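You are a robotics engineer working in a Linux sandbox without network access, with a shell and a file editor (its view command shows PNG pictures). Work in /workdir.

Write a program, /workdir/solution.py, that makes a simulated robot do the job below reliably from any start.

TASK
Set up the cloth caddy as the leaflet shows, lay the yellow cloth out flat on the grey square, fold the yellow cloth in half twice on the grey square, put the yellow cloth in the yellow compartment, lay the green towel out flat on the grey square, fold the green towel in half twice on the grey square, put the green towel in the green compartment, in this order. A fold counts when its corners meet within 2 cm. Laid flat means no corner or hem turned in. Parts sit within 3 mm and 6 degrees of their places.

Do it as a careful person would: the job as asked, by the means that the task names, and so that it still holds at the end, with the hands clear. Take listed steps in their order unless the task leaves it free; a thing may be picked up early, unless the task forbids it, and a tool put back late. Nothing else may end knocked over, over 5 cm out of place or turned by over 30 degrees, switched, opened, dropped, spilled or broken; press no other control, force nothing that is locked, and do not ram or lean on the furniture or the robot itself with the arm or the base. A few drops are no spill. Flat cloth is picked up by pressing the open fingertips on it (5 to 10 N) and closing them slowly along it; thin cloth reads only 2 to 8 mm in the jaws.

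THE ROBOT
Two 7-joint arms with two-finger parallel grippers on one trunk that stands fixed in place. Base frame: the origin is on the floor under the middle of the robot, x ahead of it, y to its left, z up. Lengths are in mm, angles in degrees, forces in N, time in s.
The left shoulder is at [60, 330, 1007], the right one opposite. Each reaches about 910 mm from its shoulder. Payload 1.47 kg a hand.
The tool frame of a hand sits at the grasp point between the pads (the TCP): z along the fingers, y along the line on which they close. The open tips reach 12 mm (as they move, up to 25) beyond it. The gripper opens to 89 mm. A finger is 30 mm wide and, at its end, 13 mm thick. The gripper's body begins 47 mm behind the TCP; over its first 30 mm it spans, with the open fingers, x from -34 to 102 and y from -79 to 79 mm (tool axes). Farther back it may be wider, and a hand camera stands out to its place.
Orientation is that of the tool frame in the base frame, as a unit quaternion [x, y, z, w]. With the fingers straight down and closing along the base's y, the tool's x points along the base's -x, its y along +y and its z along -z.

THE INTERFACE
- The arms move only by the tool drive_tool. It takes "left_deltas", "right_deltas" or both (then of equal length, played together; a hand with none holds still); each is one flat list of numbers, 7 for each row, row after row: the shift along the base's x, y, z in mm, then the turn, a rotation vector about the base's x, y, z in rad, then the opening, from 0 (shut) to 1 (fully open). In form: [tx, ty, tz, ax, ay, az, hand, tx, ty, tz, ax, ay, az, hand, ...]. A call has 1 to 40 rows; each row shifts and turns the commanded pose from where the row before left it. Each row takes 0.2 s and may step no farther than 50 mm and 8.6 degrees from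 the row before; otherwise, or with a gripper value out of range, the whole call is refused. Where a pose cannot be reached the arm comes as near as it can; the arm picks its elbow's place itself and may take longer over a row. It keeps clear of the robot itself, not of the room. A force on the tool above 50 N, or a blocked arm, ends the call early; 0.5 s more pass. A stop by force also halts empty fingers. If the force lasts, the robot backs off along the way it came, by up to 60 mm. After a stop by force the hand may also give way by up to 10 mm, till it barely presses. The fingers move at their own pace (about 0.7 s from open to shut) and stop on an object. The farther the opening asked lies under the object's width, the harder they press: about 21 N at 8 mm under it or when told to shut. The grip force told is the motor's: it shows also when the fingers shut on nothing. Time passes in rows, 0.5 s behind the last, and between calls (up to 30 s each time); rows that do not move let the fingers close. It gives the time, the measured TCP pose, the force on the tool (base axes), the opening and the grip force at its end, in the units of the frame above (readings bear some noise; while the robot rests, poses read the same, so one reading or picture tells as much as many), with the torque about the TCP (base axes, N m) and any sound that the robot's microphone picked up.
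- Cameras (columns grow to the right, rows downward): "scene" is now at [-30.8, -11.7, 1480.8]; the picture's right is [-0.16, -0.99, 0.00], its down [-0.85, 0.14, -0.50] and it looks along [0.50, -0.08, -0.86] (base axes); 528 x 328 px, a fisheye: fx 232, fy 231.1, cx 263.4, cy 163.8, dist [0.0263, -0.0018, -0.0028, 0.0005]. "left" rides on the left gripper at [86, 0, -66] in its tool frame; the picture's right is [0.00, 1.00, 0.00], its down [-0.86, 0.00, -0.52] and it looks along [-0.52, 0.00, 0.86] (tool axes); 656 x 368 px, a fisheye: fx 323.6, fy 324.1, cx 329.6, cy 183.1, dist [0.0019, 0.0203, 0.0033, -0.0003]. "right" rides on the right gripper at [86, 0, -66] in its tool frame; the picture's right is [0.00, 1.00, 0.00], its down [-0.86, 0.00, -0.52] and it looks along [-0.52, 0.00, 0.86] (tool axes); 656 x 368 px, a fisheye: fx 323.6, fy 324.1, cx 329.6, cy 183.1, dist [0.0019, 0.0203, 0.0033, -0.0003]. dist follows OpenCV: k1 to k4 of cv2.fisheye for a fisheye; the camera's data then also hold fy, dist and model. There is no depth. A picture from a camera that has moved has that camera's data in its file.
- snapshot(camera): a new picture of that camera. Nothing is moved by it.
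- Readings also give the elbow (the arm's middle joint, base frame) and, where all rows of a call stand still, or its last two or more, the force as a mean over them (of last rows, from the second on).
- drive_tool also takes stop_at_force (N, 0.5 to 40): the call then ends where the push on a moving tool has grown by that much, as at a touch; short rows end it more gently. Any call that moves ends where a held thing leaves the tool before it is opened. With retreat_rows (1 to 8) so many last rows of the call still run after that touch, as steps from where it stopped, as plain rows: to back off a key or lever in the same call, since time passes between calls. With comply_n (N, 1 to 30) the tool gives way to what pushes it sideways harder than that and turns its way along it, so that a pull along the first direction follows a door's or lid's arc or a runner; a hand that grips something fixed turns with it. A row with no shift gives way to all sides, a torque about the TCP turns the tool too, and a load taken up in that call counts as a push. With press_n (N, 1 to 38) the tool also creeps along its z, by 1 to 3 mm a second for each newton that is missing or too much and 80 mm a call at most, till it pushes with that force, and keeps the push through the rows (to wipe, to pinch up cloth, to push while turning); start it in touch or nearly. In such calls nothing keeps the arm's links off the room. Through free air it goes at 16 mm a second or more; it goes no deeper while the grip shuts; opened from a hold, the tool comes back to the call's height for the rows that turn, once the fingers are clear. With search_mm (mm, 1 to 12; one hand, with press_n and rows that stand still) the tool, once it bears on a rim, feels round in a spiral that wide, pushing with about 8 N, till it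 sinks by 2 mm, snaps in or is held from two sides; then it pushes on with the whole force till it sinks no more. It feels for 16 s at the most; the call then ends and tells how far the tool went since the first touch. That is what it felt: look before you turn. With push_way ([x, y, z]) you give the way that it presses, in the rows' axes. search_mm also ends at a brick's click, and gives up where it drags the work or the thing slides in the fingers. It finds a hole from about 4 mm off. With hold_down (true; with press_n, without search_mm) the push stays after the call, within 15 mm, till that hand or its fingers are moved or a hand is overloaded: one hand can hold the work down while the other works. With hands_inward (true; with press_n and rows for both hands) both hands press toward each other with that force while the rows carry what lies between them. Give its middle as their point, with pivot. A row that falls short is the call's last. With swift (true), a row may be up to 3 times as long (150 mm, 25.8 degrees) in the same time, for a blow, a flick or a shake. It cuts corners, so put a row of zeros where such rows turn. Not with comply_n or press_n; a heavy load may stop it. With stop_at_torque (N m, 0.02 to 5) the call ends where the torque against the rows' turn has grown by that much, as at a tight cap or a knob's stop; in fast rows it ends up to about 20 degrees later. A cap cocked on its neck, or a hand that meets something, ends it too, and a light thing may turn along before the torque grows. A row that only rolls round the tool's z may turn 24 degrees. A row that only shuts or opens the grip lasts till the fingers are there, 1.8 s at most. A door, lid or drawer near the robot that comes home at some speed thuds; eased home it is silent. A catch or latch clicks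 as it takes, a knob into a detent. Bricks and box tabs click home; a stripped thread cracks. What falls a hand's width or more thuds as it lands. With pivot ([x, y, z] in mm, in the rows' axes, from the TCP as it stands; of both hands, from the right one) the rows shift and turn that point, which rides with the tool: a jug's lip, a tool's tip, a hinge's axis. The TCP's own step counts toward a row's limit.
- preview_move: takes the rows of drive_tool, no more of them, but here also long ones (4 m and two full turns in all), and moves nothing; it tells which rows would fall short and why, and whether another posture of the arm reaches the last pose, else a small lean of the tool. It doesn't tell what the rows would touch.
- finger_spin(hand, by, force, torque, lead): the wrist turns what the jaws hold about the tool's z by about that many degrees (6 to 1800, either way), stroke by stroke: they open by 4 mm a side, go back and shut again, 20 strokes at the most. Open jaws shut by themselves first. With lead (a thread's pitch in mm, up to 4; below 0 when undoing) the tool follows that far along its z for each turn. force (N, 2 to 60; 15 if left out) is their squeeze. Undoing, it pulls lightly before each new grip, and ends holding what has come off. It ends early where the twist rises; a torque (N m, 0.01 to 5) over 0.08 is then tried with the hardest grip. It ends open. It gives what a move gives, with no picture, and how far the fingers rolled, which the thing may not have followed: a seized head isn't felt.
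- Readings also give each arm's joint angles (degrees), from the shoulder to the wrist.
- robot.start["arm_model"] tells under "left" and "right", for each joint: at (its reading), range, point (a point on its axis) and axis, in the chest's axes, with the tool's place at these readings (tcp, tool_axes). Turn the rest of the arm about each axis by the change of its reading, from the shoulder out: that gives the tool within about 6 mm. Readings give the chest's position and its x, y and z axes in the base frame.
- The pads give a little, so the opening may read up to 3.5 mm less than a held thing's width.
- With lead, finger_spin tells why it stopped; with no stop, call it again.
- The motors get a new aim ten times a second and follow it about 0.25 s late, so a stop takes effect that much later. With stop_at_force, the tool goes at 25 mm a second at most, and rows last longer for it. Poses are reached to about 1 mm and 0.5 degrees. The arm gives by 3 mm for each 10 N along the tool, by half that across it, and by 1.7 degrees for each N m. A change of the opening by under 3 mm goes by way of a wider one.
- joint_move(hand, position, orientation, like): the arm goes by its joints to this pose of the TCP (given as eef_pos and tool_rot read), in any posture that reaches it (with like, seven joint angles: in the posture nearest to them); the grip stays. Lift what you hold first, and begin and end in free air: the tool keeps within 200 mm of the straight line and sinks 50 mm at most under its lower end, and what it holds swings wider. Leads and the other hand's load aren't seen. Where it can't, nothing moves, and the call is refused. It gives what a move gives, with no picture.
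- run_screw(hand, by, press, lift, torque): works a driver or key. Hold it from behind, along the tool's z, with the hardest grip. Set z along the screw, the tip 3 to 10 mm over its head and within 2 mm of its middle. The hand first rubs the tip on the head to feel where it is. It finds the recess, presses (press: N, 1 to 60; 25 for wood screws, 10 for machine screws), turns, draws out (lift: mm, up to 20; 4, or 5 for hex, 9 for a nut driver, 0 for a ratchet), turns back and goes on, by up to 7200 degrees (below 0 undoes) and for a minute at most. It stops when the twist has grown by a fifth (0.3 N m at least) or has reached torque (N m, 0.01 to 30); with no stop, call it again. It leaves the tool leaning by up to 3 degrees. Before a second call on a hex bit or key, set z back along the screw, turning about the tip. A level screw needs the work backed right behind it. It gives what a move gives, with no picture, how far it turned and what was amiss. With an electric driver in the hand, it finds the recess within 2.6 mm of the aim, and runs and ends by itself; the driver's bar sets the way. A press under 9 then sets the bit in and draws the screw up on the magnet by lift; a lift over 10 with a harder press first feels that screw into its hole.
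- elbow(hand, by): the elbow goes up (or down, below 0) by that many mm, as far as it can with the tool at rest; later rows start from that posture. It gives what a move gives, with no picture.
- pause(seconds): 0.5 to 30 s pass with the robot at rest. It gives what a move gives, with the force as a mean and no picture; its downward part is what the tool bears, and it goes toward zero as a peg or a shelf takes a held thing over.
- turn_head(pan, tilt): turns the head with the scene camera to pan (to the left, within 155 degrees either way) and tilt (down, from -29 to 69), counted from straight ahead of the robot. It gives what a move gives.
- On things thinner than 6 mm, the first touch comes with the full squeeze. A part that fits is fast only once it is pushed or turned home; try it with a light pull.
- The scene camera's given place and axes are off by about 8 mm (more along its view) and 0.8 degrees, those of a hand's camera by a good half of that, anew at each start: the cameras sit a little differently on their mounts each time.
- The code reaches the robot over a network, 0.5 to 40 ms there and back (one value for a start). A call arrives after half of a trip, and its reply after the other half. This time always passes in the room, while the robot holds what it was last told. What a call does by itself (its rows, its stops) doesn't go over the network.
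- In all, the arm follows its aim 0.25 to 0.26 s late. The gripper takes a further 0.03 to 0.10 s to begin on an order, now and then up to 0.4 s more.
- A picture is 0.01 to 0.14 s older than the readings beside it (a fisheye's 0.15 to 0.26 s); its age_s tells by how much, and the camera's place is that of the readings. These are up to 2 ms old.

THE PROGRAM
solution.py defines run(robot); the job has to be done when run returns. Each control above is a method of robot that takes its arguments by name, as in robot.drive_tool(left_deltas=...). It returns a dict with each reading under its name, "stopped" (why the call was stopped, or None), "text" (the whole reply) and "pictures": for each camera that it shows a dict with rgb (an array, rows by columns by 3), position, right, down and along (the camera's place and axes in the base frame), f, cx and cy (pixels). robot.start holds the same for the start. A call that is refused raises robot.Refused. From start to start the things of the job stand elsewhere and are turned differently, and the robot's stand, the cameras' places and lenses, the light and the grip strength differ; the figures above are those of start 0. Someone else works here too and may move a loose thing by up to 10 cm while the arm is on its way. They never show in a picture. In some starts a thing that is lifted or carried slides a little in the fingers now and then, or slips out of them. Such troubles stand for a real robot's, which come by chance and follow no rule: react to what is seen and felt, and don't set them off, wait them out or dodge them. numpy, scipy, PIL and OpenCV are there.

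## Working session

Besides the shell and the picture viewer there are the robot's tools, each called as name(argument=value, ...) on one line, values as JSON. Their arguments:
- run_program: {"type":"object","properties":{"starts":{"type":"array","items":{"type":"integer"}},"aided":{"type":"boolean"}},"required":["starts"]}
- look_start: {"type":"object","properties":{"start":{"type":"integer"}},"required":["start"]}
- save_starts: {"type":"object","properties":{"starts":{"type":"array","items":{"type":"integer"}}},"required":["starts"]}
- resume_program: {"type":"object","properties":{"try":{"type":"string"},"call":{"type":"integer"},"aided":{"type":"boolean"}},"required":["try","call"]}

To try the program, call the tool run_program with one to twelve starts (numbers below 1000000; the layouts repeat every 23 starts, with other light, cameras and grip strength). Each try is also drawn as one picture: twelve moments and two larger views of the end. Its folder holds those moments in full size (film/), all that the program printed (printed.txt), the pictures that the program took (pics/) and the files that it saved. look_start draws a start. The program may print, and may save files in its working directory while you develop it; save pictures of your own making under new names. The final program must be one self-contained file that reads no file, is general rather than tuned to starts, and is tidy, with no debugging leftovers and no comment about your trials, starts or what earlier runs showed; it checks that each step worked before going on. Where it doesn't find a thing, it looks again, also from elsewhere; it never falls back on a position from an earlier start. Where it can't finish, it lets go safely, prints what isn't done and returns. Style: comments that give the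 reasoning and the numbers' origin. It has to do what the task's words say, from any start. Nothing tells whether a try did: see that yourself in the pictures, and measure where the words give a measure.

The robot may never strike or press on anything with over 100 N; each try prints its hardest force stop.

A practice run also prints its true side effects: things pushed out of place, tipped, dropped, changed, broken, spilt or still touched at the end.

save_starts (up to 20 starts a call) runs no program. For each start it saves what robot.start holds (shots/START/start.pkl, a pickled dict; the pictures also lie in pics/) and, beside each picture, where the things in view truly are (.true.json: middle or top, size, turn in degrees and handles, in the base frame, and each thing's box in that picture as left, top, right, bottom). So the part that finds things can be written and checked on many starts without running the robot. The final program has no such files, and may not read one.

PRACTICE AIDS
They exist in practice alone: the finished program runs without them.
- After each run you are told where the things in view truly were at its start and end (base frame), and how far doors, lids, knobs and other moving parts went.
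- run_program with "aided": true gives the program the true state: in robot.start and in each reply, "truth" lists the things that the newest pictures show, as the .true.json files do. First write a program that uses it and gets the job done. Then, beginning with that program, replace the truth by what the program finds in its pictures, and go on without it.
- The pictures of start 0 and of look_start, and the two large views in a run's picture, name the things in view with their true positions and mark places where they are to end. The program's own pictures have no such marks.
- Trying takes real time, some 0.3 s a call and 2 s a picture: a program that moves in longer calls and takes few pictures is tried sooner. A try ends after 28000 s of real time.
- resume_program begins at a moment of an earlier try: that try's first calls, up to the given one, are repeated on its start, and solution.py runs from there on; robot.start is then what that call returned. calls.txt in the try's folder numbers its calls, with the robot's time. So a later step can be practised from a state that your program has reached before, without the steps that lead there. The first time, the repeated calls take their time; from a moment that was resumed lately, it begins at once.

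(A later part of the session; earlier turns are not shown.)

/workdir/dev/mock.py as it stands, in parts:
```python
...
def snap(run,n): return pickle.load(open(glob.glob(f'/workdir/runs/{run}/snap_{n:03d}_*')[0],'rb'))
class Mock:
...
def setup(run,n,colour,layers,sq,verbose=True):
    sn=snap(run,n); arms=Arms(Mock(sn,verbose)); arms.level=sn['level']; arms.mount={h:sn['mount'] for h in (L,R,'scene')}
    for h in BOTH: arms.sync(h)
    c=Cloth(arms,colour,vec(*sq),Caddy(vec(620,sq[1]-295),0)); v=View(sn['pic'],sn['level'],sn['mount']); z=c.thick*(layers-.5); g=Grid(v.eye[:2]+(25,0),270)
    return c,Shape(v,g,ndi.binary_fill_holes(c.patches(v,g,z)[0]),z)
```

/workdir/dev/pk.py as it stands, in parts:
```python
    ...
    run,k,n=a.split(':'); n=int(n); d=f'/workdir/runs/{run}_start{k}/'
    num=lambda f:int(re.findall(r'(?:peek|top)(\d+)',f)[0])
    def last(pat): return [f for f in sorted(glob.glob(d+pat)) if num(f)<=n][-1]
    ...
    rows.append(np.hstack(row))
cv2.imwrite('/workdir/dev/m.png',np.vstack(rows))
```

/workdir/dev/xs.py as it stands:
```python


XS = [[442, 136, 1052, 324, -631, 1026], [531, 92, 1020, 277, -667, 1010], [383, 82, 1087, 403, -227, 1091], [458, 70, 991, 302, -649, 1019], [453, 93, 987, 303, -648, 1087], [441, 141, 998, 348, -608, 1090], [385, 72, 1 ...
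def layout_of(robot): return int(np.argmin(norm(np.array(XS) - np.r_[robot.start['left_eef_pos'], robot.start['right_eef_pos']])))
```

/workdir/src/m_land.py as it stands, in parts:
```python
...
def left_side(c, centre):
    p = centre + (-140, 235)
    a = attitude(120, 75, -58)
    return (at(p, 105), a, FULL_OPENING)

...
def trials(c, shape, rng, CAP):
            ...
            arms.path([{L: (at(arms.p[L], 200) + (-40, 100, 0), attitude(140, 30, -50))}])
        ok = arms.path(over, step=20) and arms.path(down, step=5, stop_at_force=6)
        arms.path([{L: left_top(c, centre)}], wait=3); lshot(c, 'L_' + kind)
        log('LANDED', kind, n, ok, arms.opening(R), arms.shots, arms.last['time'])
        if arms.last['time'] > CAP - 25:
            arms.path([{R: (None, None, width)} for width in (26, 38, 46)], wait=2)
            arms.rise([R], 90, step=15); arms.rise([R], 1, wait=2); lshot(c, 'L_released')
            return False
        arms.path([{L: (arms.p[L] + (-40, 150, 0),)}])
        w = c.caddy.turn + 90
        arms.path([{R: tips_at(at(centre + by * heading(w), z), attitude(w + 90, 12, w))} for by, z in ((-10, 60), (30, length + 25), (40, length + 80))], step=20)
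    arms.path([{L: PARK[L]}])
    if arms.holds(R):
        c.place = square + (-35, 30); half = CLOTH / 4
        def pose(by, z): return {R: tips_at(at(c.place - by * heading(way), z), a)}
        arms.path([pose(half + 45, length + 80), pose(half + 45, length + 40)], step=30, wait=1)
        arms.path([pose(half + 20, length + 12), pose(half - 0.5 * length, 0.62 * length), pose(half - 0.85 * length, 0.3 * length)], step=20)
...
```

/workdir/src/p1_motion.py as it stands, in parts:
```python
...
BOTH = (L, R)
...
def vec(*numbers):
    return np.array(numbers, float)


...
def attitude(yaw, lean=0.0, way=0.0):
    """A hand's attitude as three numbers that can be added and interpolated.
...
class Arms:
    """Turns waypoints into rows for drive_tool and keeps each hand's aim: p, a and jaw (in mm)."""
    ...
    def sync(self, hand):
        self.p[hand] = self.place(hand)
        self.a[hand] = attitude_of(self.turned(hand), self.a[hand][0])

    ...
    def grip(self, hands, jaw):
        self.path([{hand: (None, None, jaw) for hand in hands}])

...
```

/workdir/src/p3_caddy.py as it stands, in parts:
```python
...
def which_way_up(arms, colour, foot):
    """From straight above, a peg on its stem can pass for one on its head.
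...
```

```bash
cd /workdir/dev; cat > t40.py <<'E'
from mock import *
import random
c,shape=setup('035_start148',92,'green',4,(605,-55))
c.unmoved=lambda s: True
c.scoop=lambda *a: (c.arms.grip([R],0) or True)
print(trials(c,shape,random.Random(1),1e9))
E
python3 t40.py | cut -c1-200; cd /workdir/dev; python3 - <<'E'
from mock import *
# peg side view: use a search view snap as a smoke test
sn=snap('035_start153',20); arms=Arms(Mock(sn)); arms.level=sn['level']; arms.mount={h:sn['mount'] for h in (L,R,'scene')}
for h in BOTH: arms.sync(h)
print(which_way_up(arms,'green',vec(493,-54,0)))
E
tail -2 /tmp/mock/log.txt
```

```text
(array([493., -54.,  42.]), array([-0., -0., -1.]))
  way up [-0.0, -0.0, -1.0] []
  way up [0.0, 0.0, 1.0] []Traceback (most recent call last):
  File "/workdir/dev/t40.py", line 6, in <module>
    print(trials(c,shape,random.Random(1),1e9))
          ~~~~~~^^^^^^^^^^^^^^^^^^^^^^^^^^^^^^
  File "/workdir/solution.py", line 2113, in trials
    log('GRIP', shape.tag)
                ^^^^^^^^^
AttributeError: 'Shape' object has no attribute 'tag'
```

```bash
cd /workdir/dev; sed -i "s/^c.unmoved=/shape.tag='x'; c.unmoved=/" t40.py; python3 t40.py | cut -c1-200
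```

```text
right 1 [ 429. -398.  261.] tips [ 429. -398.  237.] [170.  -0.  -0.] 0 {} wrist 376
left 7 [469. 173. 151.] tips [480. 169. 129.] [159.  27. -10.] 89 {} wrist 297
left 6 [430. 400. 260.] tips [430. 400. 236.] [190.  -0.  -0.] 89 {} wrist 377
right 32 [562.  51. 200.] tips [566.  55. 176.] [140.   8.   9.] 0 {} wrist 572
right 12 [ 527. -305.  200.] tips [ 527. -300.  176.] [180.  -0.  12.] 0 {} wrist 468
left 16 [387. -35. 105.] tips [399. -55.  99.] [120.  40. -64.] 89 {} wrist 219
left 6 [347.  65. 200.] tips [355.  56. 179.] [140.  19. -23.] 89 {} wrist 247
right 4 [ 527. -305.  136.] tips [ 527. -300.  112.] [180.  -0.  12.] 0 {} wrist 468
right 27 [ 527. -392.   49.] tips [ 527. -387.   26.] [180.  -0.  12.] 0 {'stop_at_force': 6} wrist 483
left 10 [ 418. -229.  151.] tips [ 425. -239.  129.] [123.  16. -24.] 89 {} wrist 523
left 4 [378. -79. 151.] tips [385. -89. 129.] [123.  16. -24.] 89 {} wrist 378
right 10 [ 527. -315.  200.] tips [ 527. -310.  176.] [180.  -0.  12.] 0 {} wrist 469
right 4 [ 527. -342.  193.] tips [ 527. -325.  176.] [180.  -0.  45.] 0 {} wrist 515
right 4 [ 527. -342.  118.] tips [ 527. -325.  101.] [180.  -0.  45.] 0 {} wrist 515
right 20 [ 527. -392.   49.] tips [ 527. -387.   26.] [180.  -0.  12.] 0 {'stop_at_force': 6} wrist 483
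left 7 [ 418. -229.  151.] tips [ 425. -239.  129.] [123.  16. -24.] 89 {} wrist 523
left 4 [378. -79. 151.] tips [385. -89. 129.] [123.  16. -24.] 89 {} wrist 378
right 10 [ 527. -315.  200.] tips [ 527. -310.  176.] [180.  -0.  12.] 0 {} wrist 469
right 3 [ 527. -225.  200.] tips [ 527. -220.  176.] [180.  -0.  12.] 0 {} wrist 469
right 9 [ 527. -315.  132.] tips [ 527. -310.  108.] [180.  -0.  12.] 0 {} wrist 469
right 24 [ 527. -387.   49.] tips [ 527. -382.   26.] [180.  -0.  12.] 0 {'stop_at_force': 6} wrist 481
left 7 [ 418. -229.  151.] tips [ 425. -239.  129.] [123.  16. -24.] 89 {} wrist 523
left 4 [378. -79. 151.] tips [385. -89. 129.] [123.  16. -24.] 89 {} wrist 378
right 10 [ 527. -315.  200.] tips [ 527. -310.  176.] [180.  -0.  12.] 0 {} wrist 469
right 4 [ 527. -205.  200.] tips [ 527. -200.  176.] [180.  -0.  12.] 0 {} wrist 471
right 8 [ 527. -300.  126.] tips [ 527. -295.  103.] [180.  -0.  12.] 0 {} wrist 468
right 23 [ 527. -382.   49.] tips [ 527. -377.   26.] [180.  -0.  12.] 0 {'stop_at_force': 6} wrist 480
left 7 [ 418. -229.  151.] tips [ 425. -239.  129.] [123.  16. -24.] 89 {} wrist 523
left 4 [378. -79. 151.] tips [385. -89. 129.] [123.  16. -24.] 89 {} wrist 378
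right 9 [ 527. -315.  200.] tips [ 527. -310.  176.] [180.  -0.  12.] 0 {} wrist 469
left 11 [430. 400. 260.] tips [430. 400. 236.] [190.  -0.  -0.] 89 {} wrist 377
right 16 [640.  58. 160.] tips [644.  62. 136.] [140.   8.   9.] 0 {} wrist 640
right 10 [558. -39.  53.] tips [562. -35.  29.] [140.   8.   9.] 0 {} wrist 521
right 4 [549. -50.  45.] tips [552. -46.  22.] [140.   8.   9.] 0 {} wrist 507
right 5 [549. -50.  45.] tips [552. -46.  22.] [140.   8.   9.] 46 {} wrist 507
right 6 [549. -50. 135.] tips [552. -46. 112.] [140.   8.   9.] 46 {} wrist 507
True
```

```bash
cd /workdir/src; python3 - <<'E'
s=open('m_land.py').read()
s=s.replace("p = centre + (-140, 235)\n    a = attitude(120, 75, -58)","p = centre + (-75, 235)\n    a = attitude(104, 75, -76)")
s=s.replace("arms.p[L] + (-40, 150, 0)","arms.p[L] + (-20, 210, 0)")
open('m_land.py','w').write(s)
E
../dev/mk.sh p1_motion.py p2_vision.py p3_caddy.py p4_cloth.py p5_fold.py ../dev/xs.py m_land.py; cd ../dev; python3 t40.py | sed -n 5,8p
```

```text
right 12 [ 527. -305.  200.] tips [ 527. -300.  176.] [180.  -0.  12.] 0 {} wrist 468
left 17 [452. -35. 105.] tips [457. -58.  99.] [104.  18. -73.] 89 {} wrist 337
left 7 [412.  65. 200.] tips [420.  56. 179.] [140.  19. -23.] 89 {} wrist 301
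right 4 [ 527. -305.  136.] tips [ 527. -300.  112.] [180.  -0.  12.] 0 {} wrist 468
```

run_program(starts=[153,154,160,161,162,163,164,165,166,167,168,169])

```text
start 153: the program ran to its end; ended at 682 s after 369 calls; force stops 0; side effects: none; picture: runs/036_start153/film.png
truly, at the start (base frame, mm): divider middle [680.0, -446.0, 770.0], turned -6.0 degrees; yellow marker peg middle [539.0, -537.0, 761.0], turned -168.0 degrees; green marker peg middle [458.0, -406.0, 751.0], turned 28.0 degrees; yellow cloth middle [540.0, 296.0, 756.0]; grey square top [605.0, 45.0, 740.0], turned -90.0 degrees; yellow compartment top [526.0, -250.0, 744.0], turned -90.0 degrees; green towel middle [791.0, 350.0, 759.0]; green compartment top [714.0, -250.0, 744.0], turned -90.0 degrees; cloth caddy middle [620.0, -263.0, 762.0], turned -90.0 degrees; marker holder middle [480.0, -465.0, 749.0], turned -69.0 degrees
truly, at the end (base frame, mm): divider middle [680.0, -446.0, 770.0], turned -6.0 degrees; yellow marker peg middle [539.0, -537.0, 761.0], turned -168.0 degrees; green marker peg middle [458.0, -406.0, 751.0], turned 28.0 degrees; yellow cloth middle [476.0, 639.0, 700.0]; grey square top [605.0, 45.0, 740.0], turned -90.0 degrees; yellow compartment top [526.0, -250.0, 744.0], turned -90.0 degrees; green towel middle [526.0, 127.0, 752.0]; green compartment top [714.0, -250.0, 744.0], turned -90.0 degrees; marker holder middle [480.0, -465.0, 749.0], turned -69.0 degrees; cloth caddy middle [620.0, -263.0, 762.0], turned -90.0 degrees; slotted rest middle [680.0, -446.0, 748.0], turned -6.0 degrees

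start 154: the program ran to its end; ended at 657 s after 349 calls; force stops 0; side effects: none; picture: runs/036_start154/film.png
truly, at the start (base frame, mm): divider middle [684.0, -427.0, 770.0], turned -26.0 degrees; yellow marker peg middle [521.0, -526.0, 761.0], turned -6.0 degrees; green marker peg middle [577.0, -564.0, 761.0], turned -50.0 degrees; yellow cloth middle [541.0, 349.0, 756.0]; grey square top [605.0, 45.0, 740.0], turned -90.0 degrees; yellow compartment top [526.0, -250.0, 744.0], turned -90.0 degrees; green towel middle [797.0, 365.0, 758.0]; green compartment top [714.0, -250.0, 744.0], turned -90.0 degrees; cloth caddy middle [620.0, -263.0, 762.0], turned -90.0 degrees; marker holder middle [525.0, -430.0, 749.0], turned -90.0 degrees; slotted rest middle [684.0, -427.0, 748.0], turned -26.0 degrees
truly, at the end (base frame, mm): divider middle [619.0, -252.0, 769.0], turned 90.0 degrees; yellow marker peg middle [549.0, -358.0, 777.0], turned 106.0 degrees; green marker peg middle [689.0, -358.0, 777.0], turned 65.0 degrees; yellow cloth middle [463.0, 607.0, 767.0]; grey square top [605.0, 45.0, 740.0], turned -90.0 degrees; yellow compartment top [526.0, -251.0, 744.0], turned -90.0 degrees; green towel middle [557.0, 140.0, 753.0]; green compartment top [714.0, -252.0, 744.0], turned -90.0 degrees; marker holder middle [525.0, -430.0, 749.0], turned -90.0 degrees; cloth caddy middle [620.0, -264.0, 762.0], turned -90.0 degrees; slotted rest middle [683.0, -429.0, 748.0], turned -26.0 degrees

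start 160: the program ran to its end; ended at 662 s after 374 calls; force stops 0; side effects: none; picture: runs/036_start160/film.png
truly, at the start (base frame, mm): divider middle [721.0, -524.0, 770.0], turned 11.0 degrees; yellow marker peg middle [618.0, -579.0, 761.0], turned 19.0 degrees; green marker peg middle [568.0, -661.0, 761.0], turned -18.0 degrees; yellow cloth middle [544.0, 277.0, 760.0]; grey square top [605.0, -55.0, 740.0], turned -90.0 degrees; yellow compartment top [526.0, -350.0, 744.0], turned -90.0 degrees; green towel middle [794.0, 297.0, 759.0]; green compartment top [714.0, -350.0, 744.0], turned -90.0 degrees; cloth caddy middle [620.0, -363.0, 762.0], turned -90.0 degrees
truly, at the end (base frame, mm): divider middle [721.0, -524.0, 770.0], turned 11.0 degrees; yellow marker peg middle [618.0, -579.0, 761.0], turned 19.0 degrees; green marker peg middle [568.0, -661.0, 761.0], turned -18.0 degrees; yellow cloth middle [478.0, 516.0, 757.0]; grey square top [605.0, -55.0, 740.0], turned -90.0 degrees; yellow compartment top [526.0, -350.0, 744.0], turned -90.0 degrees; green towel middle [528.0, -50.0, 746.0]; green compartment top [714.0, -350.0, 744.0], turned -90.0 degrees

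start 161: the program ran to its end; ended at 674 s after 381 calls; force stops 5, the hardest at 53 N; side effects: cc duster on the floor; picture: runs/036_start161/film.png
truly, at the start (base frame, mm): divider middle [739.0, -521.0, 770.0], turned -7.0 degrees; yellow marker peg middle [590.0, -596.0, 761.0], turned 106.0 degrees; green marker peg middle [582.0, -530.0, 761.0], turned 14.0 degrees; yellow cloth middle [539.0, 218.0, 762.0]; grey square top [605.0, -5.0, 740.0], turned -90.0 degrees; yellow compartment top [526.0, -300.0, 744.0], turned -90.0 degrees; green towel middle [786.0, 354.0, 759.0]; green compartment top [714.0, -300.0, 744.0], turned -90.0 degrees; marker holder middle [525.0, -480.0, 749.0], turned -90.0 degrees
truly, at the end (base frame, mm): divider middle [739.0, -521.0, 770.0], turned -7.0 degrees; yellow marker peg middle [590.0, -596.0, 761.0], turned 106.0 degrees; green marker peg middle [550.0, -582.0, 751.0], turned 172.0 degrees; yellow cloth middle [426.0, 683.0, 8.0]; grey square top [605.0, -5.0, 740.0], turned -90.0 degrees; yellow compartment top [832.0, 134.0, 746.0], turned 180.0 degrees; green towel middle [672.0, -15.0, 752.0]; green compartment top [832.0, -54.0, 746.0], turned 180.0 degrees; cloth caddy middle [819.0, 40.0, 765.0], turned 180.0 degrees

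start 162: the program ran to its end; ended at 679 s after 367 calls; force stops 0; side effects: none; picture: runs/036_start162/film.png
truly, at the start (base frame, mm): divider middle [724.0, -602.0, 770.0], turned -1.0 degrees; yellow marker peg middle [625.0, -657.0, 761.0], turned -112.0 degrees; green marker peg middle [431.0, -628.0, 761.0], turned -150.0 degrees; yellow cloth middle [537.0, 207.0, 757.0]; grey square top [605.0, -105.0, 740.0], turned -90.0 degrees; yellow compartment top [526.0, -400.0, 744.0], turned -90.0 degrees; green towel middle [773.0, 208.0, 758.0]; green compartment top [714.0, -400.0, 744.0], turned -90.0 degrees; marker holder middle [525.0, -580.0, 749.0], turned -90.0 degrees
truly, at the end (base frame, mm): divider middle [724.0, -602.0, 770.0], turned -1.0 degrees; yellow marker peg middle [625.0, -657.0, 761.0], turned -112.0 degrees; green marker peg middle [431.0, -628.0, 761.0], turned -150.0 degrees; yellow cloth middle [455.0, 455.0, 759.0]; grey square top [605.0, -105.0, 740.0], turned -90.0 degrees; yellow compartment top [526.0, -400.0, 744.0], turned -90.0 degrees; green towel middle [510.0, -88.0, 754.0]; green compartment top [714.0, -400.0, 744.0], turned -90.0 degrees

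start 163: the program ran to its end; ended at 669 s after 366 calls; force stops 0; side effects: none; picture: runs/036_start163/film.png
truly, at the start (base frame, mm): divider middle [714.0, -561.0, 770.0], turned 34.0 degrees; yellow marker peg middle [417.0, -567.0, 761.0], turned -145.0 degrees; green marker peg middle [548.0, -619.0, 751.0], turned -39.0 degrees; yellow cloth middle [536.0, 214.0, 755.0]; grey square top [605.0, -55.0, 740.0], turned -90.0 degrees; yellow compartment top [526.0, -350.0, 744.0], turned -90.0 degrees; green towel middle [789.0, 264.0, 757.0]; green compartment top [714.0, -350.0, 744.0], turned -90.0 degrees; cloth caddy middle [620.0, -363.0, 762.0], turned -90.0 degrees; marker holder middle [568.0, -562.0, 749.0], turned -123.0 degrees; slotted rest middle [714.0, -561.0, 748.0], turned 34.0 degrees; leaflet middle [931.0, -230.0, 873.0], turned -93.0 degrees
truly, at the end (base frame, mm): divider middle [714.0, -561.0, 770.0], turned 34.0 degrees; yellow marker peg middle [417.0, -567.0, 761.0], turned -145.0 degrees; green marker peg middle [548.0, -619.0, 751.0], turned -39.0 degrees; yellow cloth middle [475.0, 520.0, 747.0]; grey square top [605.0, -55.0, 740.0], turned -90.0 degrees; yellow compartment top [526.0, -350.0, 744.0], turned -90.0 degrees; green towel middle [506.0, -51.0, 748.0]; green compartment top [714.0, -350.0, 744.0], turned -90.0 degrees

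start 164: the program ran to its end; ended at 623 s after 342 calls; force stops 0; side effects: none; picture: runs/036_start164/film.png
truly, at the start (base frame, mm): divider middle [739.0, -569.0, 770.0], turned -24.0 degrees; yellow marker peg middle [510.0, -583.0, 761.0], turned -26.0 degrees; green marker peg middle [438.0, -555.0, 761.0], turned 67.0 degrees; yellow cloth middle [514.0, 287.0, 757.0]; grey square top [605.0, -55.0, 740.0], turned -90.0 degrees; yellow compartment top [526.0, -350.0, 744.0], turned -90.0 degrees; green towel middle [769.0, 258.0, 758.0]; green compartment top [714.0, -350.0, 744.0], turned -90.0 degrees; marker holder middle [525.0, -530.0, 749.0], turned -90.0 degrees
truly, at the end (base frame, mm): divider middle [739.0, -569.0, 770.0], turned -24.0 degrees; yellow marker peg middle [510.0, -583.0, 761.0], turned -26.0 degrees; green marker peg middle [438.0, -555.0, 761.0], turned 67.0 degrees; yellow cloth middle [470.0, 499.0, 766.0]; grey square top [605.0, -55.0, 740.0], turned -90.0 degrees; yellow compartment top [526.0, -350.0, 744.0], turned -90.0 degrees; green towel middle [533.0, -362.0, 761.0]; green compartment top [714.0, -350.0, 744.0], turned -90.0 degrees; cloth caddy middle [620.0, -363.0, 762.0], turned -90.0 degrees; marker holder middle [525.0, -530.0, 749.0], turned -90.0 degrees; slotted rest middle [739.0, -569.0, 748.0], turned -24.0 degrees

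start 165: the program ran to its end; ended at 657 s after 346 calls; force stops 0; side effects: none; picture: runs/036_start165/film.png
truly, at the start (base frame, mm): divider middle [729.0, -552.0, 770.0], turned -1.0 degrees; yellow marker peg middle [555.0, -589.0, 761.0], turned -112.0 degrees; green marker peg middle [453.0, -551.0, 761.0], turned 149.0 degrees; yellow cloth middle [547.0, 284.0, 758.0]; grey square top [605.0, -55.0, 740.0], turned -90.0 degrees; yellow compartment top [526.0, -350.0, 744.0], turned -90.0 degrees; green towel middle [781.0, 273.0, 759.0]; green compartment top [714.0, -350.0, 744.0], turned -90.0 degrees; marker holder middle [525.0, -530.0, 749.0], turned -90.0 degrees
truly, at the end (base frame, mm): divider middle [729.0, -552.0, 770.0], turned -1.0 degrees; yellow marker peg middle [555.0, -589.0, 761.0], turned -112.0 degrees; green marker peg middle [453.0, -551.0, 761.0], turned 149.0 degrees; yellow cloth middle [464.0, 515.0, 752.0]; grey square top [605.0, -55.0, 740.0], turned -90.0 degrees; yellow compartment top [526.0, -350.0, 744.0], turned -90.0 degrees; green towel middle [527.0, -360.0, 758.0]; green compartment top [714.0, -350.0, 744.0], turned -90.0 degrees; cloth caddy middle [620.0, -363.0, 762.0], turned -90.0 degrees; marker holder middle [525.0, -530.0, 749.0], turned -90.0 degrees; slotted rest middle [729.0, -552.0, 748.0], turned -1.0 degrees

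start 166: the program ran to its end; ended at 644 s after 344 calls; force stops 0; side effects: none; picture: runs/036_start166/film.png
truly, at the start (base frame, mm): divider middle [776.0, -426.0, 770.0], turned -3.0 degrees; yellow marker peg middle [614.0, -488.0, 751.0], turned -170.0 degrees; green marker peg middle [729.0, -565.0, 761.0], turned 67.0 degrees; yellow cloth middle [552.0, 352.0, 759.0]; grey square top [605.0, 45.0, 740.0], turned -90.0 degrees; yellow compartment top [526.0, -250.0, 744.0], turned -90.0 degrees; green towel middle [785.0, 368.0, 760.0]; green compartment top [714.0, -250.0, 744.0], turned -90.0 degrees; marker holder middle [575.0, -426.0, 749.0], turned -75.0 degrees
truly, at the end (base frame, mm): divider middle [776.0, -426.0, 770.0], turned -3.0 degrees; yellow marker peg middle [614.0, -488.0, 751.0], turned -170.0 degrees; yellow cloth middle [463.0, 614.0, 765.0]; grey square top [605.0, 45.0, 740.0], turned -90.0 degrees; yellow compartment top [526.0, -250.0, 744.0], turned -90.0 degrees; green towel middle [534.0, -265.0, 759.0]; green compartment top [714.0, -250.0, 744.0], turned -90.0 degrees; cloth caddy middle [620.0, -263.0, 762.0], turned -90.0 degrees; marker holder middle [575.0, -426.0, 749.0], turned -75.0 degrees; slotted rest middle [776.0, -426.0, 748.0], turned -3.0 degrees

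start 167: the program ran to its end; ended at 684 s after 363 calls; force stops 0; side effects: none; picture: runs/036_start167/film.png
truly, at the start (base frame, mm): divider middle [684.0, -604.0, 770.0], turned 28.0 degrees; yellow marker peg middle [536.0, -552.0, 751.0], turned 172.0 degrees; green marker peg middle [498.0, -684.0, 761.0], turned 165.0 degrees; yellow cloth middle [538.0, 152.0, 756.0]; grey square top [605.0, -105.0, 740.0], turned -90.0 degrees; yellow compartment top [526.0, -400.0, 744.0], turned -90.0 degrees; green towel middle [792.0, 206.0, 758.0]; green compartment top [714.0, -400.0, 744.0], turned -90.0 degrees; cloth caddy middle [620.0, -413.0, 762.0], turned -90.0 degrees; marker holder middle [502.0, -590.0, 749.0], turned -103.0 degrees; slotted rest middle [684.0, -604.0, 748.0], turned 28.0 degrees
truly, at the end (base frame, mm): divider middle [684.0, -604.0, 770.0], turned 28.0 degrees; yellow marker peg middle [536.0, -552.0, 751.0], turned 172.0 degrees; green marker peg middle [498.0, -684.0, 761.0], turned 165.0 degrees; yellow cloth middle [468.0, 437.0, 769.0]; grey square top [605.0, -105.0, 740.0], turned -90.0 degrees; yellow compartment top [526.0, -400.0, 744.0], turned -90.0 degrees; green towel middle [542.0, -31.0, 753.0]; green compartment top [714.0, -400.0, 744.0], turned -90.0 degrees

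start 168: the program ran to its end; ended at 748 s after 398 calls; force stops 0; side effects: none; picture: runs/036_start168/film.png
truly, at the start (base frame, mm): divider middle [679.0, -523.0, 770.0], turned -1.0 degrees; yellow marker peg middle [655.0, -598.0, 761.0], turned -159.0 degrees; green marker peg middle [486.0, -611.0, 751.0], turned 4.0 degrees; yellow cloth middle [553.0, 173.0, 758.0]; grey square top [605.0, -55.0, 740.0], turned -90.0 degrees; yellow compartment top [526.0, -350.0, 744.0], turned -90.0 degrees; green towel middle [769.0, 284.0, 758.0]; green compartment top [714.0, -350.0, 744.0], turned -90.0 degrees; cloth caddy middle [620.0, -363.0, 762.0], turned -90.0 degrees; marker holder middle [480.0, -546.0, 749.0], turned -86.0 degrees; slotted rest middle [679.0, -523.0, 748.0], turned -1.0 degrees
truly, at the end (base frame, mm): divider middle [679.0, -523.0, 770.0], turned -1.0 degrees; yellow marker peg middle [655.0, -598.0, 761.0], turned -159.0 degrees; green marker peg middle [486.0, -611.0, 751.0], turned 4.0 degrees; yellow cloth middle [473.0, 487.0, 765.0]; grey square top [605.0, -55.0, 740.0], turned -90.0 degrees; yellow compartment top [526.0, -350.0, 744.0], turned -90.0 degrees; green towel middle [526.0, 26.0, 753.0]; green compartment top [714.0, -350.0, 744.0], turned -90.0 degrees; marker holder middle [480.0, -546.0, 749.0], turned -86.0 degrees; cloth caddy middle [620.0, -363.0, 762.0], turned -90.0 degrees; slotted rest middle [679.0, -523.0, 748.0], turned -1.0 degrees

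start 169: the program ran to its end; ended at 692 s after 370 calls; force stops 0; side effects: cc duster on the floor; picture: runs/036_start169/film.png
truly, at the start (base frame, mm): divider middle [676.0, -542.0, 770.0], turned -35.0 degrees; yellow marker peg middle [492.0, -607.0, 761.0], turned 112.0 degrees; green marker peg middle [433.0, -541.0, 761.0], turned -164.0 degrees; yellow cloth middle [534.0, 263.0, 756.0]; grey square top [605.0, -55.0, 740.0], turned -90.0 degrees; yellow compartment top [526.0, -350.0, 744.0], turned -90.0 degrees; green towel middle [775.0, 284.0, 759.0]; green compartment top [714.0, -350.0, 744.0], turned -90.0 degrees; cloth caddy middle [620.0, -363.0, 762.0], turned -90.0 degrees; marker holder middle [525.0, -530.0, 749.0], turned -90.0 degrees; slotted rest middle [676.0, -542.0, 748.0], turned -35.0 degrees; leaflet middle [935.0, -159.0, 873.0], turned -91.0 degrees
truly, at the end (base frame, mm): divider middle [676.0, -542.0, 770.0], turned -35.0 degrees; yellow marker peg middle [492.0, -607.0, 761.0], turned 112.0 degrees; green marker peg middle [433.0, -541.0, 761.0], turned -164.0 degrees; yellow cloth middle [506.0, 637.0, 14.0]; grey square top [605.0, -55.0, 740.0], turned -90.0 degrees; yellow compartment top [526.0, -350.0, 744.0], turned -90.0 degrees; green towel middle [540.0, 14.0, 754.0]; green compartment top [714.0, -350.0, 744.0], turned -90.0 degrees; marker holder middle [525.0, -530.0, 749.0], turned -90.0 degrees; cloth caddy middle [620.0, -363.0, 762.0], turned -90.0 degrees; slotted rest middle [676.0, -542.0, 748.0], turned -35.0 degrees
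```

```bash
cd /workdir; grep -n "STOP\|SHORT\|FAILED\|GRIP\|LANDED\|LOST\|SOUND" runs/036_start161/log.txt | cut -c1-260 | head -50; for k in 153 154 160 162 163 164 165 166 167 168 169; do echo "== $k: $(grep -c LANDED runs/036_start$k/log.txt) landings; $(grep -E 'scoop|GRIP' runs/036_start$k/log.txt | awk '{if($1=="GRIP")printf "| G ";else printf "%s ",$NF}')"; done; grep -h "way up\|^peg" runs/036_start154/log.txt
```

```text
21:   STOP 89 stopped in row 7 (right hand): the force on the tool passed its limit at 50 N (the readings are from after the stop); the commanded pose is now the measured one
25:   SHORT 107 left [564.5, 51.2, 43.6] [180.1, -0.1, -0.0] [565.7, 30.9, 59.4] 3.17 [26.6, 32.6, 3.8, 101.5, 0.3, 43.7, 29.0]
28:   SHORT 123 left [543.1, 58.5, 44.7] [180.2, -0.1, 0.9] [546.3, 40.6, 58.0] 2.73 [15.2, 30.7, 17.2, 106.4, -12.5, 43.1, 37.6]
32:   SHORT 140 left [543.3, 56.9, 47.7] [180.2, -0.1, 0.1] [545.6, 39.9, 63.2] 2.94 [3.0, 32.7, 30.5, 106.4, -20.4, 44.4, 43.1]
35:   STOP 153 stopped in row 18 (right hand): the force on the tool passed its limit at 50 N (the readings are from after the stop); the commanded pose is now the measured one
51:   SHORT 210 left [719.7, 77.8, 38.0] [179.9, 12.0, -3.2] [724.5, 75.0, 68.2] 2.26 [14.0, 48.7, 10.1, 77.1, -13.2, 40.8, 28.3]
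52:   SHORT 211 right [719.7, -87.5, 38.0] [180.4, 12.0, 3.2] [709.5, -80.3, 36.1] 1.36 [19.1, 49.1, 2.6, 80.3, -3.2, 38.6, 21.8]
53:   SHORT 212 left [724.5, 75.0, 150.0] [179.5, 14.1, -4.0] [721.2, 79.7, 120.1] 2.41 [13.6, 44.9, 11.0, 73.7, -11.5, 50.2, 26.5]
54:   SHORT 212 right [709.5, -80.3, 150.0] [181.2, 11.3, 4.2] [719.8, -87.2, 150.2] 1.26 [19.0, 41.3, 2.2, 74.3, -3.0, 51.9, 21.7]
70:   SHORT 266 right [694.2, -4.9, 33.9] [234.8, 1.2, 1.6] [700.5, -5.3, 50.3] 1.11 [10.7, 69.3, 39.7, 46.9, -39.0, 71.1, -14.7]
72:   STOP 272 stopped in row 3 (right hand): the force on the tool passed its limit at 50 N (the readings are from after the stop); the commanded pose is now the measured one
74:   STOP 278 stopped in row 3 (right hand): the force on the tool passed its limit at 50 N (the readings are from after the stop); the commanded pose is now the measured one
76:   SHORT 284 right [688.5, -0.9, 33.9] [234.8, 1.2, 1.6] [693.3, -6.1, 46.2] 1.67 [11.3, 65.7, 34.1, 52.5, -34.0, 67.2, -14.1]
79:   SHORT 294 right [686.6, 8.7, 33.9] [216.5, 1.6, 1.2] [692.7, 6.3, 47.9] 1.86 [11.5, 68.9, 40.0, 48.5, -40.6, 70.5, 7.0]
81:   SHORT 300 right [685.3, 11.3, 33.9] [217.2, 1.6, 1.2] [690.7, 6.9, 49.1] 1.42 [10.7, 68.4, 40.8, 49.8, -40.9, 70.1, 6.4]
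83:   SHORT 306 right [683.8, 13.7, 33.9] [218.8, 1.6, 1.3] [688.9, 7.2, 47.0] 1.52 [11.5, 67.5, 38.3, 50.7, -38.5, 69.1, 4.4]
85:   SHORT 312 right [682.3, 15.1, 33.9] [219.4, 1.5, 1.3] [690.1, 8.4, 45.3] 1.42 [12.6, 67.5, 36.0, 49.9, -36.2, 68.6, 2.9]
103:   STOP 377 stopped in row 10 (left hand): the force on the tool passed its limit at 53 N (the readings are from after the stop); the commanded pose is now the measured one
105:FAILED the green cloth could not be laid flat
== 153: 8 landings; 11.7 | G 16.8 | G 15.7 12.6 
== 154: 8 landings; 11.3 | G 13.7 | G 12.9 
== 160: 8 landings; 13.3 | G 12.4 | G 16.0 | G 13.1 
== 162: 8 landings; 9.4 | G 14.8 | G 13.8 
== 163: 8 landings; 11.1 | G 13.7 | G 14.0 
== 164: 10 landings; 11.5 | G 12.0 | G 15.5 9.6 | G 15.7 | G 15.7 
== 165: 9 landings; 12.9 | G 15.4 | G 15.2 10.6 | G 15.6 
== 166: 9 landings; 8.3 | G 14.5 | G 14.3 10.4 | G 10.7 | G 15.0 
== 167: 12 landings; 7.1 | G 15.3 | G 11.7 | G 14.9 | G 14.7 9.5 
== 168: 12 landings; 10.6 | G 14.0 | G 11.1 | G 15.3 | G 13.0 12.2 
== 169: 8 landings; 9.5 | G 16.2 | G 15.8 | G 12.1 10.6 
peg yellow 0.18 [520.8, -525.7, 42.0] [-0.0, -0.0, -1.0] [0.18, 0.43, 1.08, 2.18, 1.07, 2.24]
peg yellow 0.21 [520.2, -526.1, 42.0] [-0.0, -0.0, -1.0] [0.21, 0.79, 1.48, 1.5, 1.49, 1.5]
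peg yellow 0.31 [548.1, -358.9, 58.0] [-0.0, -0.0, -1.0] [0.77, 1.88, 0.31, 1.5, 1.55, 1.48, 1.55]
peg green 0.23 [574.1, -568.2, 0.0] [0.0, 0.0, 1.0] [0.39, 0.23, 1.23, 2.04, 1.17, 2.01]
peg green 0.28 [575.6, -565.2, 42.0] [-0.0, -0.0, -1.0] [0.28, 0.7, 1.49, 1.53, 1.53, 1.56]
peg green 0.34 [688.1, -358.9, 58.0] [-0.0, -0.0, -1.0] [0.72, 1.81, 0.34, 1.48, 1.49, 1.5, 1.52]
```

View /workdir/runs/036_start161/film.png

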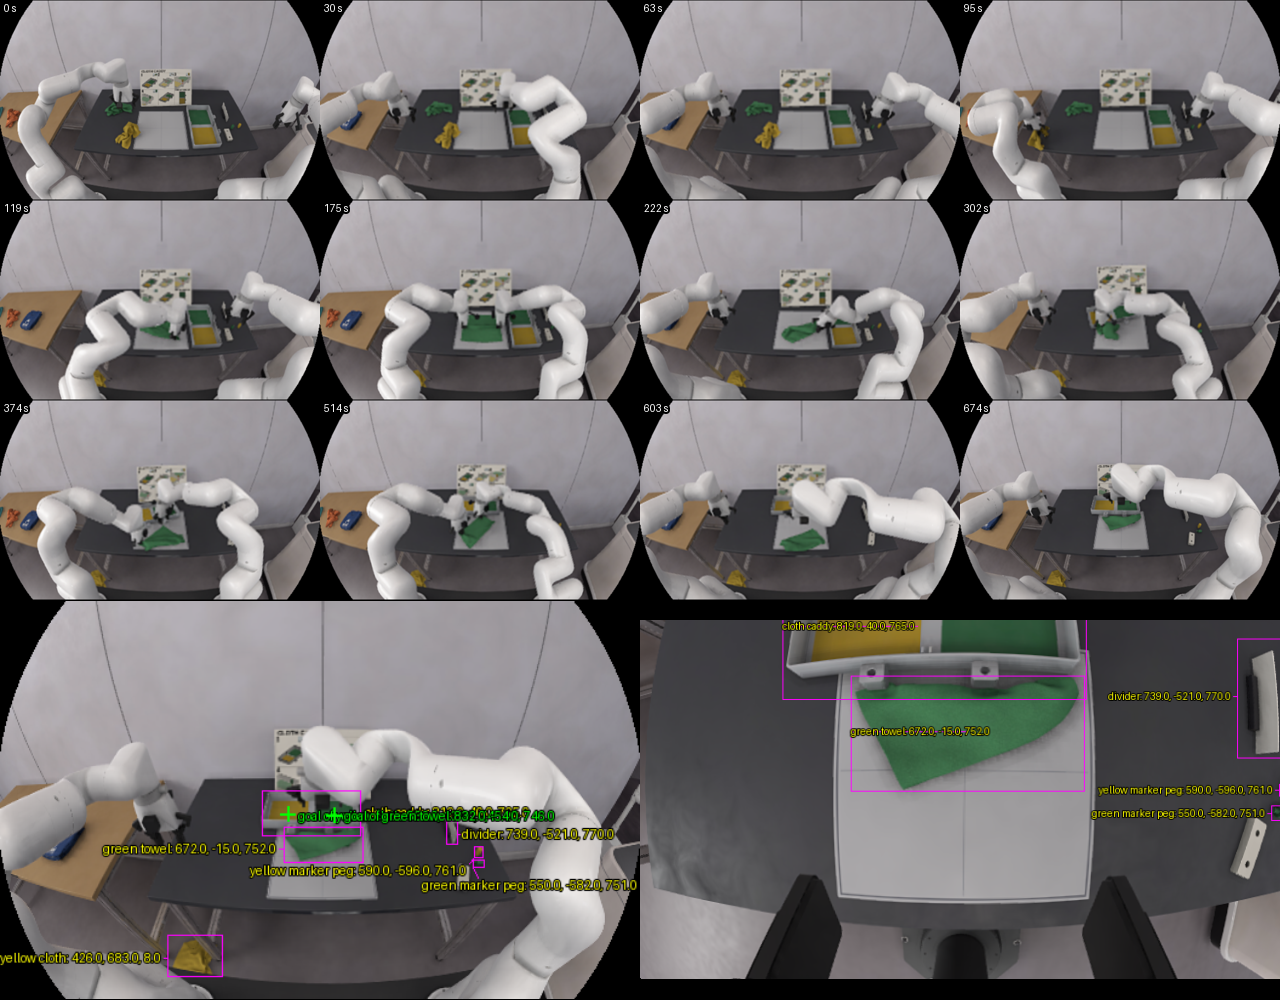

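```bash
cd /workdir; sed -n 1,48p runs/036_start161/log.txt | cut -c1-230; sed -n 80,92p runs/036_start161/calls.txt | cut -c1-200; ls runs/036_start161/top* | head -20
```

```text
   feel [537.5, -65.0, 0.0] 0.2 [0.5, -0.9, 3.6]
level 740.2
mounts [604.17, -4.85, -0.04, 175.16, 2.68, -4.59, 5.69, 0.09, -0.22, -0.31, 0.7, -2.45, 13.27, 0.0, -0.36, -0.24] 0.21 720
fewest 119
caddy [619.127, -300.005, -0.046, 1.004] 0.11 144
   untwist right [116.9, -52.7, -105.2, 90.3, -22.2, 70.7, -79.9] [-62.7, 51.4, 73.8, 90.4, -20.8, 70.1, -80.8]
   untwist right [-138.0, 28.2, 135.4, 129.8, -20.4, 72.2, 17.4] [-10.4, -19.0, -0.3, 130.5, -0.1, 68.6, -0.7]
look 015 t 81.3 cover 0.29 centre [545.8, 217.5] sides [154.1, 146.7, 112.1, 186.9] fill 1.02 seams 3920 oblong [210.6, 148.7, 154.2]
  pinch left 60 z [28.6] [40.0] f [7.4] open [11.8] [4.9]
VARIANT
look 017 t 101.7 cover 0.36 centre [804.1, 348.7] sides [179.5, 84.8, 233.8, 147.2] fill 1.19 seams 3043 oblong [228.0, 181.3, 72.8]
  pinch left 54 z [28.0] [38.2] f [7.4] open [10.8] [6.4]
look 019_d t 123.2 cover 0.62 centre [618.6, 27.5] sides [272.9, 248.5, 227.9, 160.9] fill 1.11 seams 516 oblong [275.1, 268.3, 107.7]
  pinch left 54 z [28.0] [39.8] f [7.8] open [6.2] [4.9]
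  pinch right 54 z [28.8] [38.1] f [6.1] open [4.7] [4.7]
  low 185.61
  way 1 stretched 186.11 4.8 4.7
look 022_s t 165.5 cover 1.0 centre [606.3, -6.7] sides [269.5, 268.1, 271.6, 268.1] fill 1.04 seams 0 oblong [281.0, 277.5, 1.0]
FLAT green 165.5
  unmoved 0
   STOP 89 stopped in row 7 (right hand): the force on the tool passed its limit at 50 N (the readings are from after the stop); the commanded pose is now the measured one
  pinch left right 54 z [29.2, 30.1] [45.1, 46.1] f [3.3, 2.7] open [10.4, 10.6] [5.1, 4.4]
  unhook right 0.1 13.2
  pinch left 54 z [33.5] [43.6] f [7.7] open [11.7] [11.1]
   SHORT 107 left [564.5, 51.2, 43.6] [180.1, -0.1, -0.0] [565.7, 30.9, 59.4] 3.17 [26.6, 32.6, 3.8, 101.5, 0.3, 43.7, 29.0]
  unhook right 0.0 3.4
  pinch left 54 z [31.7] [44.7] f [8.3] open [6.7] [4.5]
   SHORT 123 left [543.1, 58.5, 44.7] [180.2, -0.1, 0.9] [546.3, 40.6, 58.0] 2.73 [15.2, 30.7, 17.2, 106.4, -12.5, 43.1, 37.6]
   untwist right [-14.2, -14.2, 50.3, 121.7, -8.9, 43.9, 42.9] [-8.0, -11.7, 45.4, 121.1, -13.5, 44.7, 46.4]
  unhook right 0.1 3.5
  pinch left 54 z [36.6] [47.7] f [7.9] open [8.8] [8.5]
   SHORT 140 left [543.3, 56.9, 47.7] [180.2, -0.1, 0.1] [545.6, 39.9, 63.2] 2.94 [3.0, 32.7, 30.5, 106.4, -20.4, 44.4, 43.1]
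look 031_s t 286.6 cover 0.17 centre [538.6, -432.3] sides [67.1, 163.2, 50.4, 185.9] fill 1.27 seams 0 oblong [195.0, 78.0, 0.0]
  pinch right 54 z [31.3] [43.5] f [7.4] open [13.1] [12.2]
   STOP 153 stopped in row 18 (right hand): the force on the tool passed its limit at 50 N (the readings are from after the stop); the commanded pose is now the measured one
   untwist left [-23.4, -4.1, 61.1, 114.7, -20.5, 46.1, 50.6] [-0.4, -2.8, 39.3, 114.6, -22.3, 46.4, 51.5]
look 033_d t 309.1 cover 0.28 centre [572.1, 87.1] sides [190.9, 111.8, 210.3, 62.8] fill 1.22 seams 1723 oblong [222.2, 144.2, 76.7]
  pinch left 50 z [29.5] [41.2] f [2.2] open [7.5] [7.5]
  trail
  partner 035_p 3.65 293.21
  pinch right 50 z [32.2] [44.0] f [2.8] open [7.6] [7.6]
  low 261.95
  way -1 stretched 243.81 6.5 7.6
   untwist right [-16.2, 5.3, 58.4, 108.2, -31.1, 50.3, 57.4] [34.4, 2.5, 5.5, 108.8, -24.8, 48.3, 53.2]
  unhook None 0.1 0.1
look 038_s t 364.5 cover 0.43 centre [511.9, -12.9] sides [233.1, 196.6, 312.3, 33.9] fill 1.18 seams 1042 oblong [315.4, 176.8, 101.0]
  pinch left 50 z [29.8] [41.7] f [3.0] open [4.9] [4.9]
  pinch right 50 z [29.1] [39.6] f [1.6] open [4.8] [4.8]
80 158.5 s drive_tool
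81 160.8 s drive_tool
82 162.3 s drive_tool
83 165.5 s drive_tool
84 165.5 s snapshot
85 169.5 s drive_tool
86 169.5 s snapshot
87 170.9 s drive_tool
88 172.1 s drive_tool
89 175.2 s drive_tool
90 176.6 s drive_tool
91 177.8 s drive_tool
92 179.0 s drive_tool
runs/036_start161/top015.png
runs/036_start161/top017.png
runs/036_start161/top019_d.png
runs/036_start161/top022_s.png
runs/036_start161/top031_s.png
runs/036_start161/top033_d.png
runs/036_start161/top035_p.png
runs/036_start161/top038_s.png
runs/036_start161/top041_x.png
runs/036_start161/top044_s.png
runs/036_start161/top046fold1.png
runs/036_start161/top048.png
runs/036_start161/top054_p.png
runs/036_start161/top059_p.png
runs/036_start161/top062_s.png
runs/036_start161/top064_d.png
runs/036_start161/top066_p.png
runs/036_start161/top068_s.png
```

```bash
cd /workdir; cat > dev/land.py <<'E'
import cv2,glob,numpy as np,sys,re
rows=[]; S=int(sys.argv[1])
for k in sys.argv[2:]:
    d=f'/workdir/runs/036_start{k}/'
    num=lambda f:int(re.findall(r'(?:peek|top)(\d+)',f)[0])
    fs=sorted(glob.glob(d+'peek*L_*.png')+glob.glob(d+'top*after.png'),key=lambda f:(num(f),'peek' in f))
    row=[]
    def flush():
        global row
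        if len(row)>2: rows.append(np.hstack((row+[np.zeros((S,S,3),np.uint8)]*7)[:7]))
        row=[]
    for f in fs:
        if 'scooped' in f: flush()
        im=cv2.imread(f); h,w=im.shape[:2]
        if 'top' in f: c=h//2; im=im[c-125:c+125,c-125:c+125]
        elif 'hang' in f: im=im[20:320,178:478]
        elif 'scooped' in f: im=im[110:368,190:448]
        else: im=im[130:368,150:388]
        im=cv2.resize(im,(S,S),interpolation=cv2.INTER_CUBIC); cv2.putText(im,f'{k}:'+f.split('/')[-1][:-4].replace('peek','').replace('L_',''),(4,14),0,0.5,(0,0,255),1); row.append(im)
    flush()
cv2.imwrite('/workdir/dev/m.png',np.vstack(rows))
E
python3 - <<'E'
import cv2,glob,numpy as np
fs=sorted(glob.glob('/workdir/runs/036_start167/peek*L_*.png'))[:4]
ims=[cv2.imread(f) for f in fs]; print(fs)
cv2.imwrite('/workdir/dev/m.png',np.vstack([np.hstack(ims[:2]),np.hstack(ims[2:])]))
E
```

```text
['/workdir/runs/036_start167/peek031L_scooped.png', '/workdir/runs/036_start167/peek032L_hang.png', '/workdir/runs/036_start167/peek033L_direct.png', '/workdir/runs/036_start167/peek034L_wall.png']
```

View /workdir/dev/m.png

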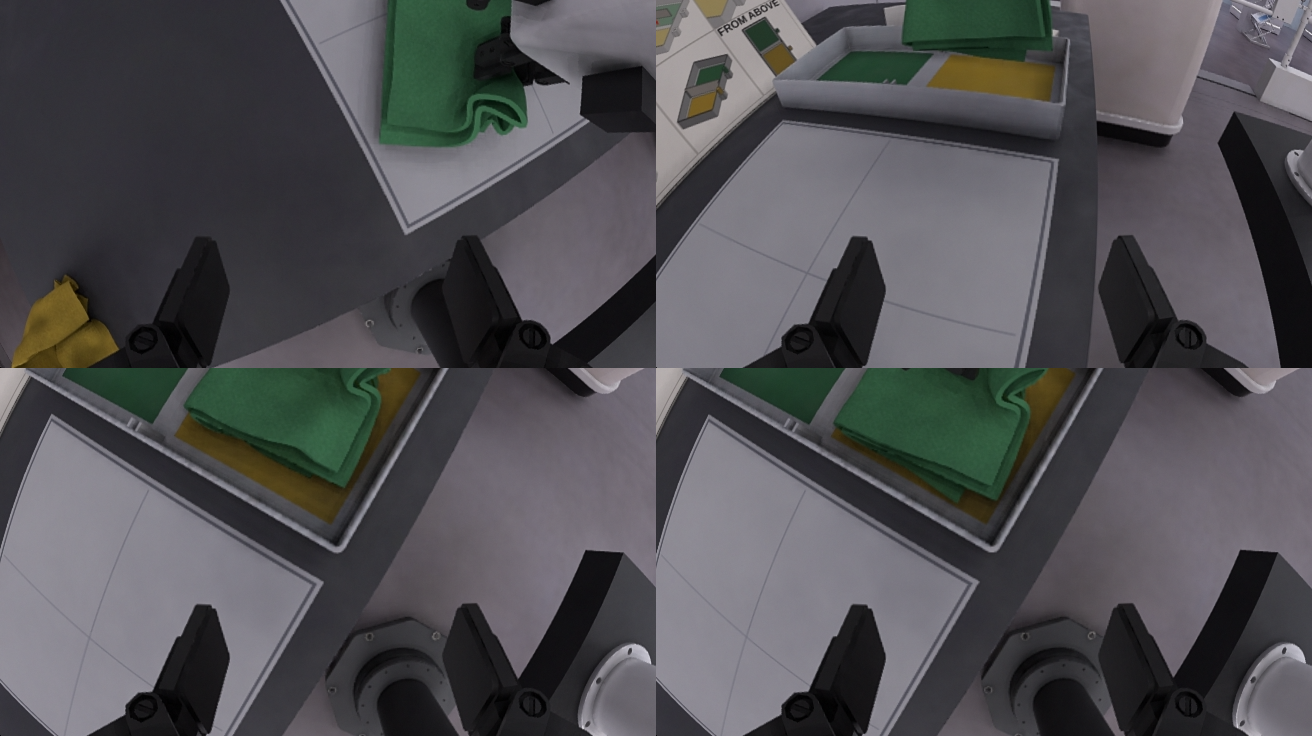

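```bash
cd /workdir; python3 - <<'E'
s=open('dev/land.py').read()
s=s.replace("im=im[20:320,178:478]","im=im[0:170,240:410]").replace("im=im[110:368,190:448]","im=im[0:190,355:545]").replace("im=im[130:368,150:388]","im=im[0:170,230:400]")
open('dev/land.py','w').write(s)
E
python3 dev/land.py 230 153 154 160 162
```

```text
(no output)
```

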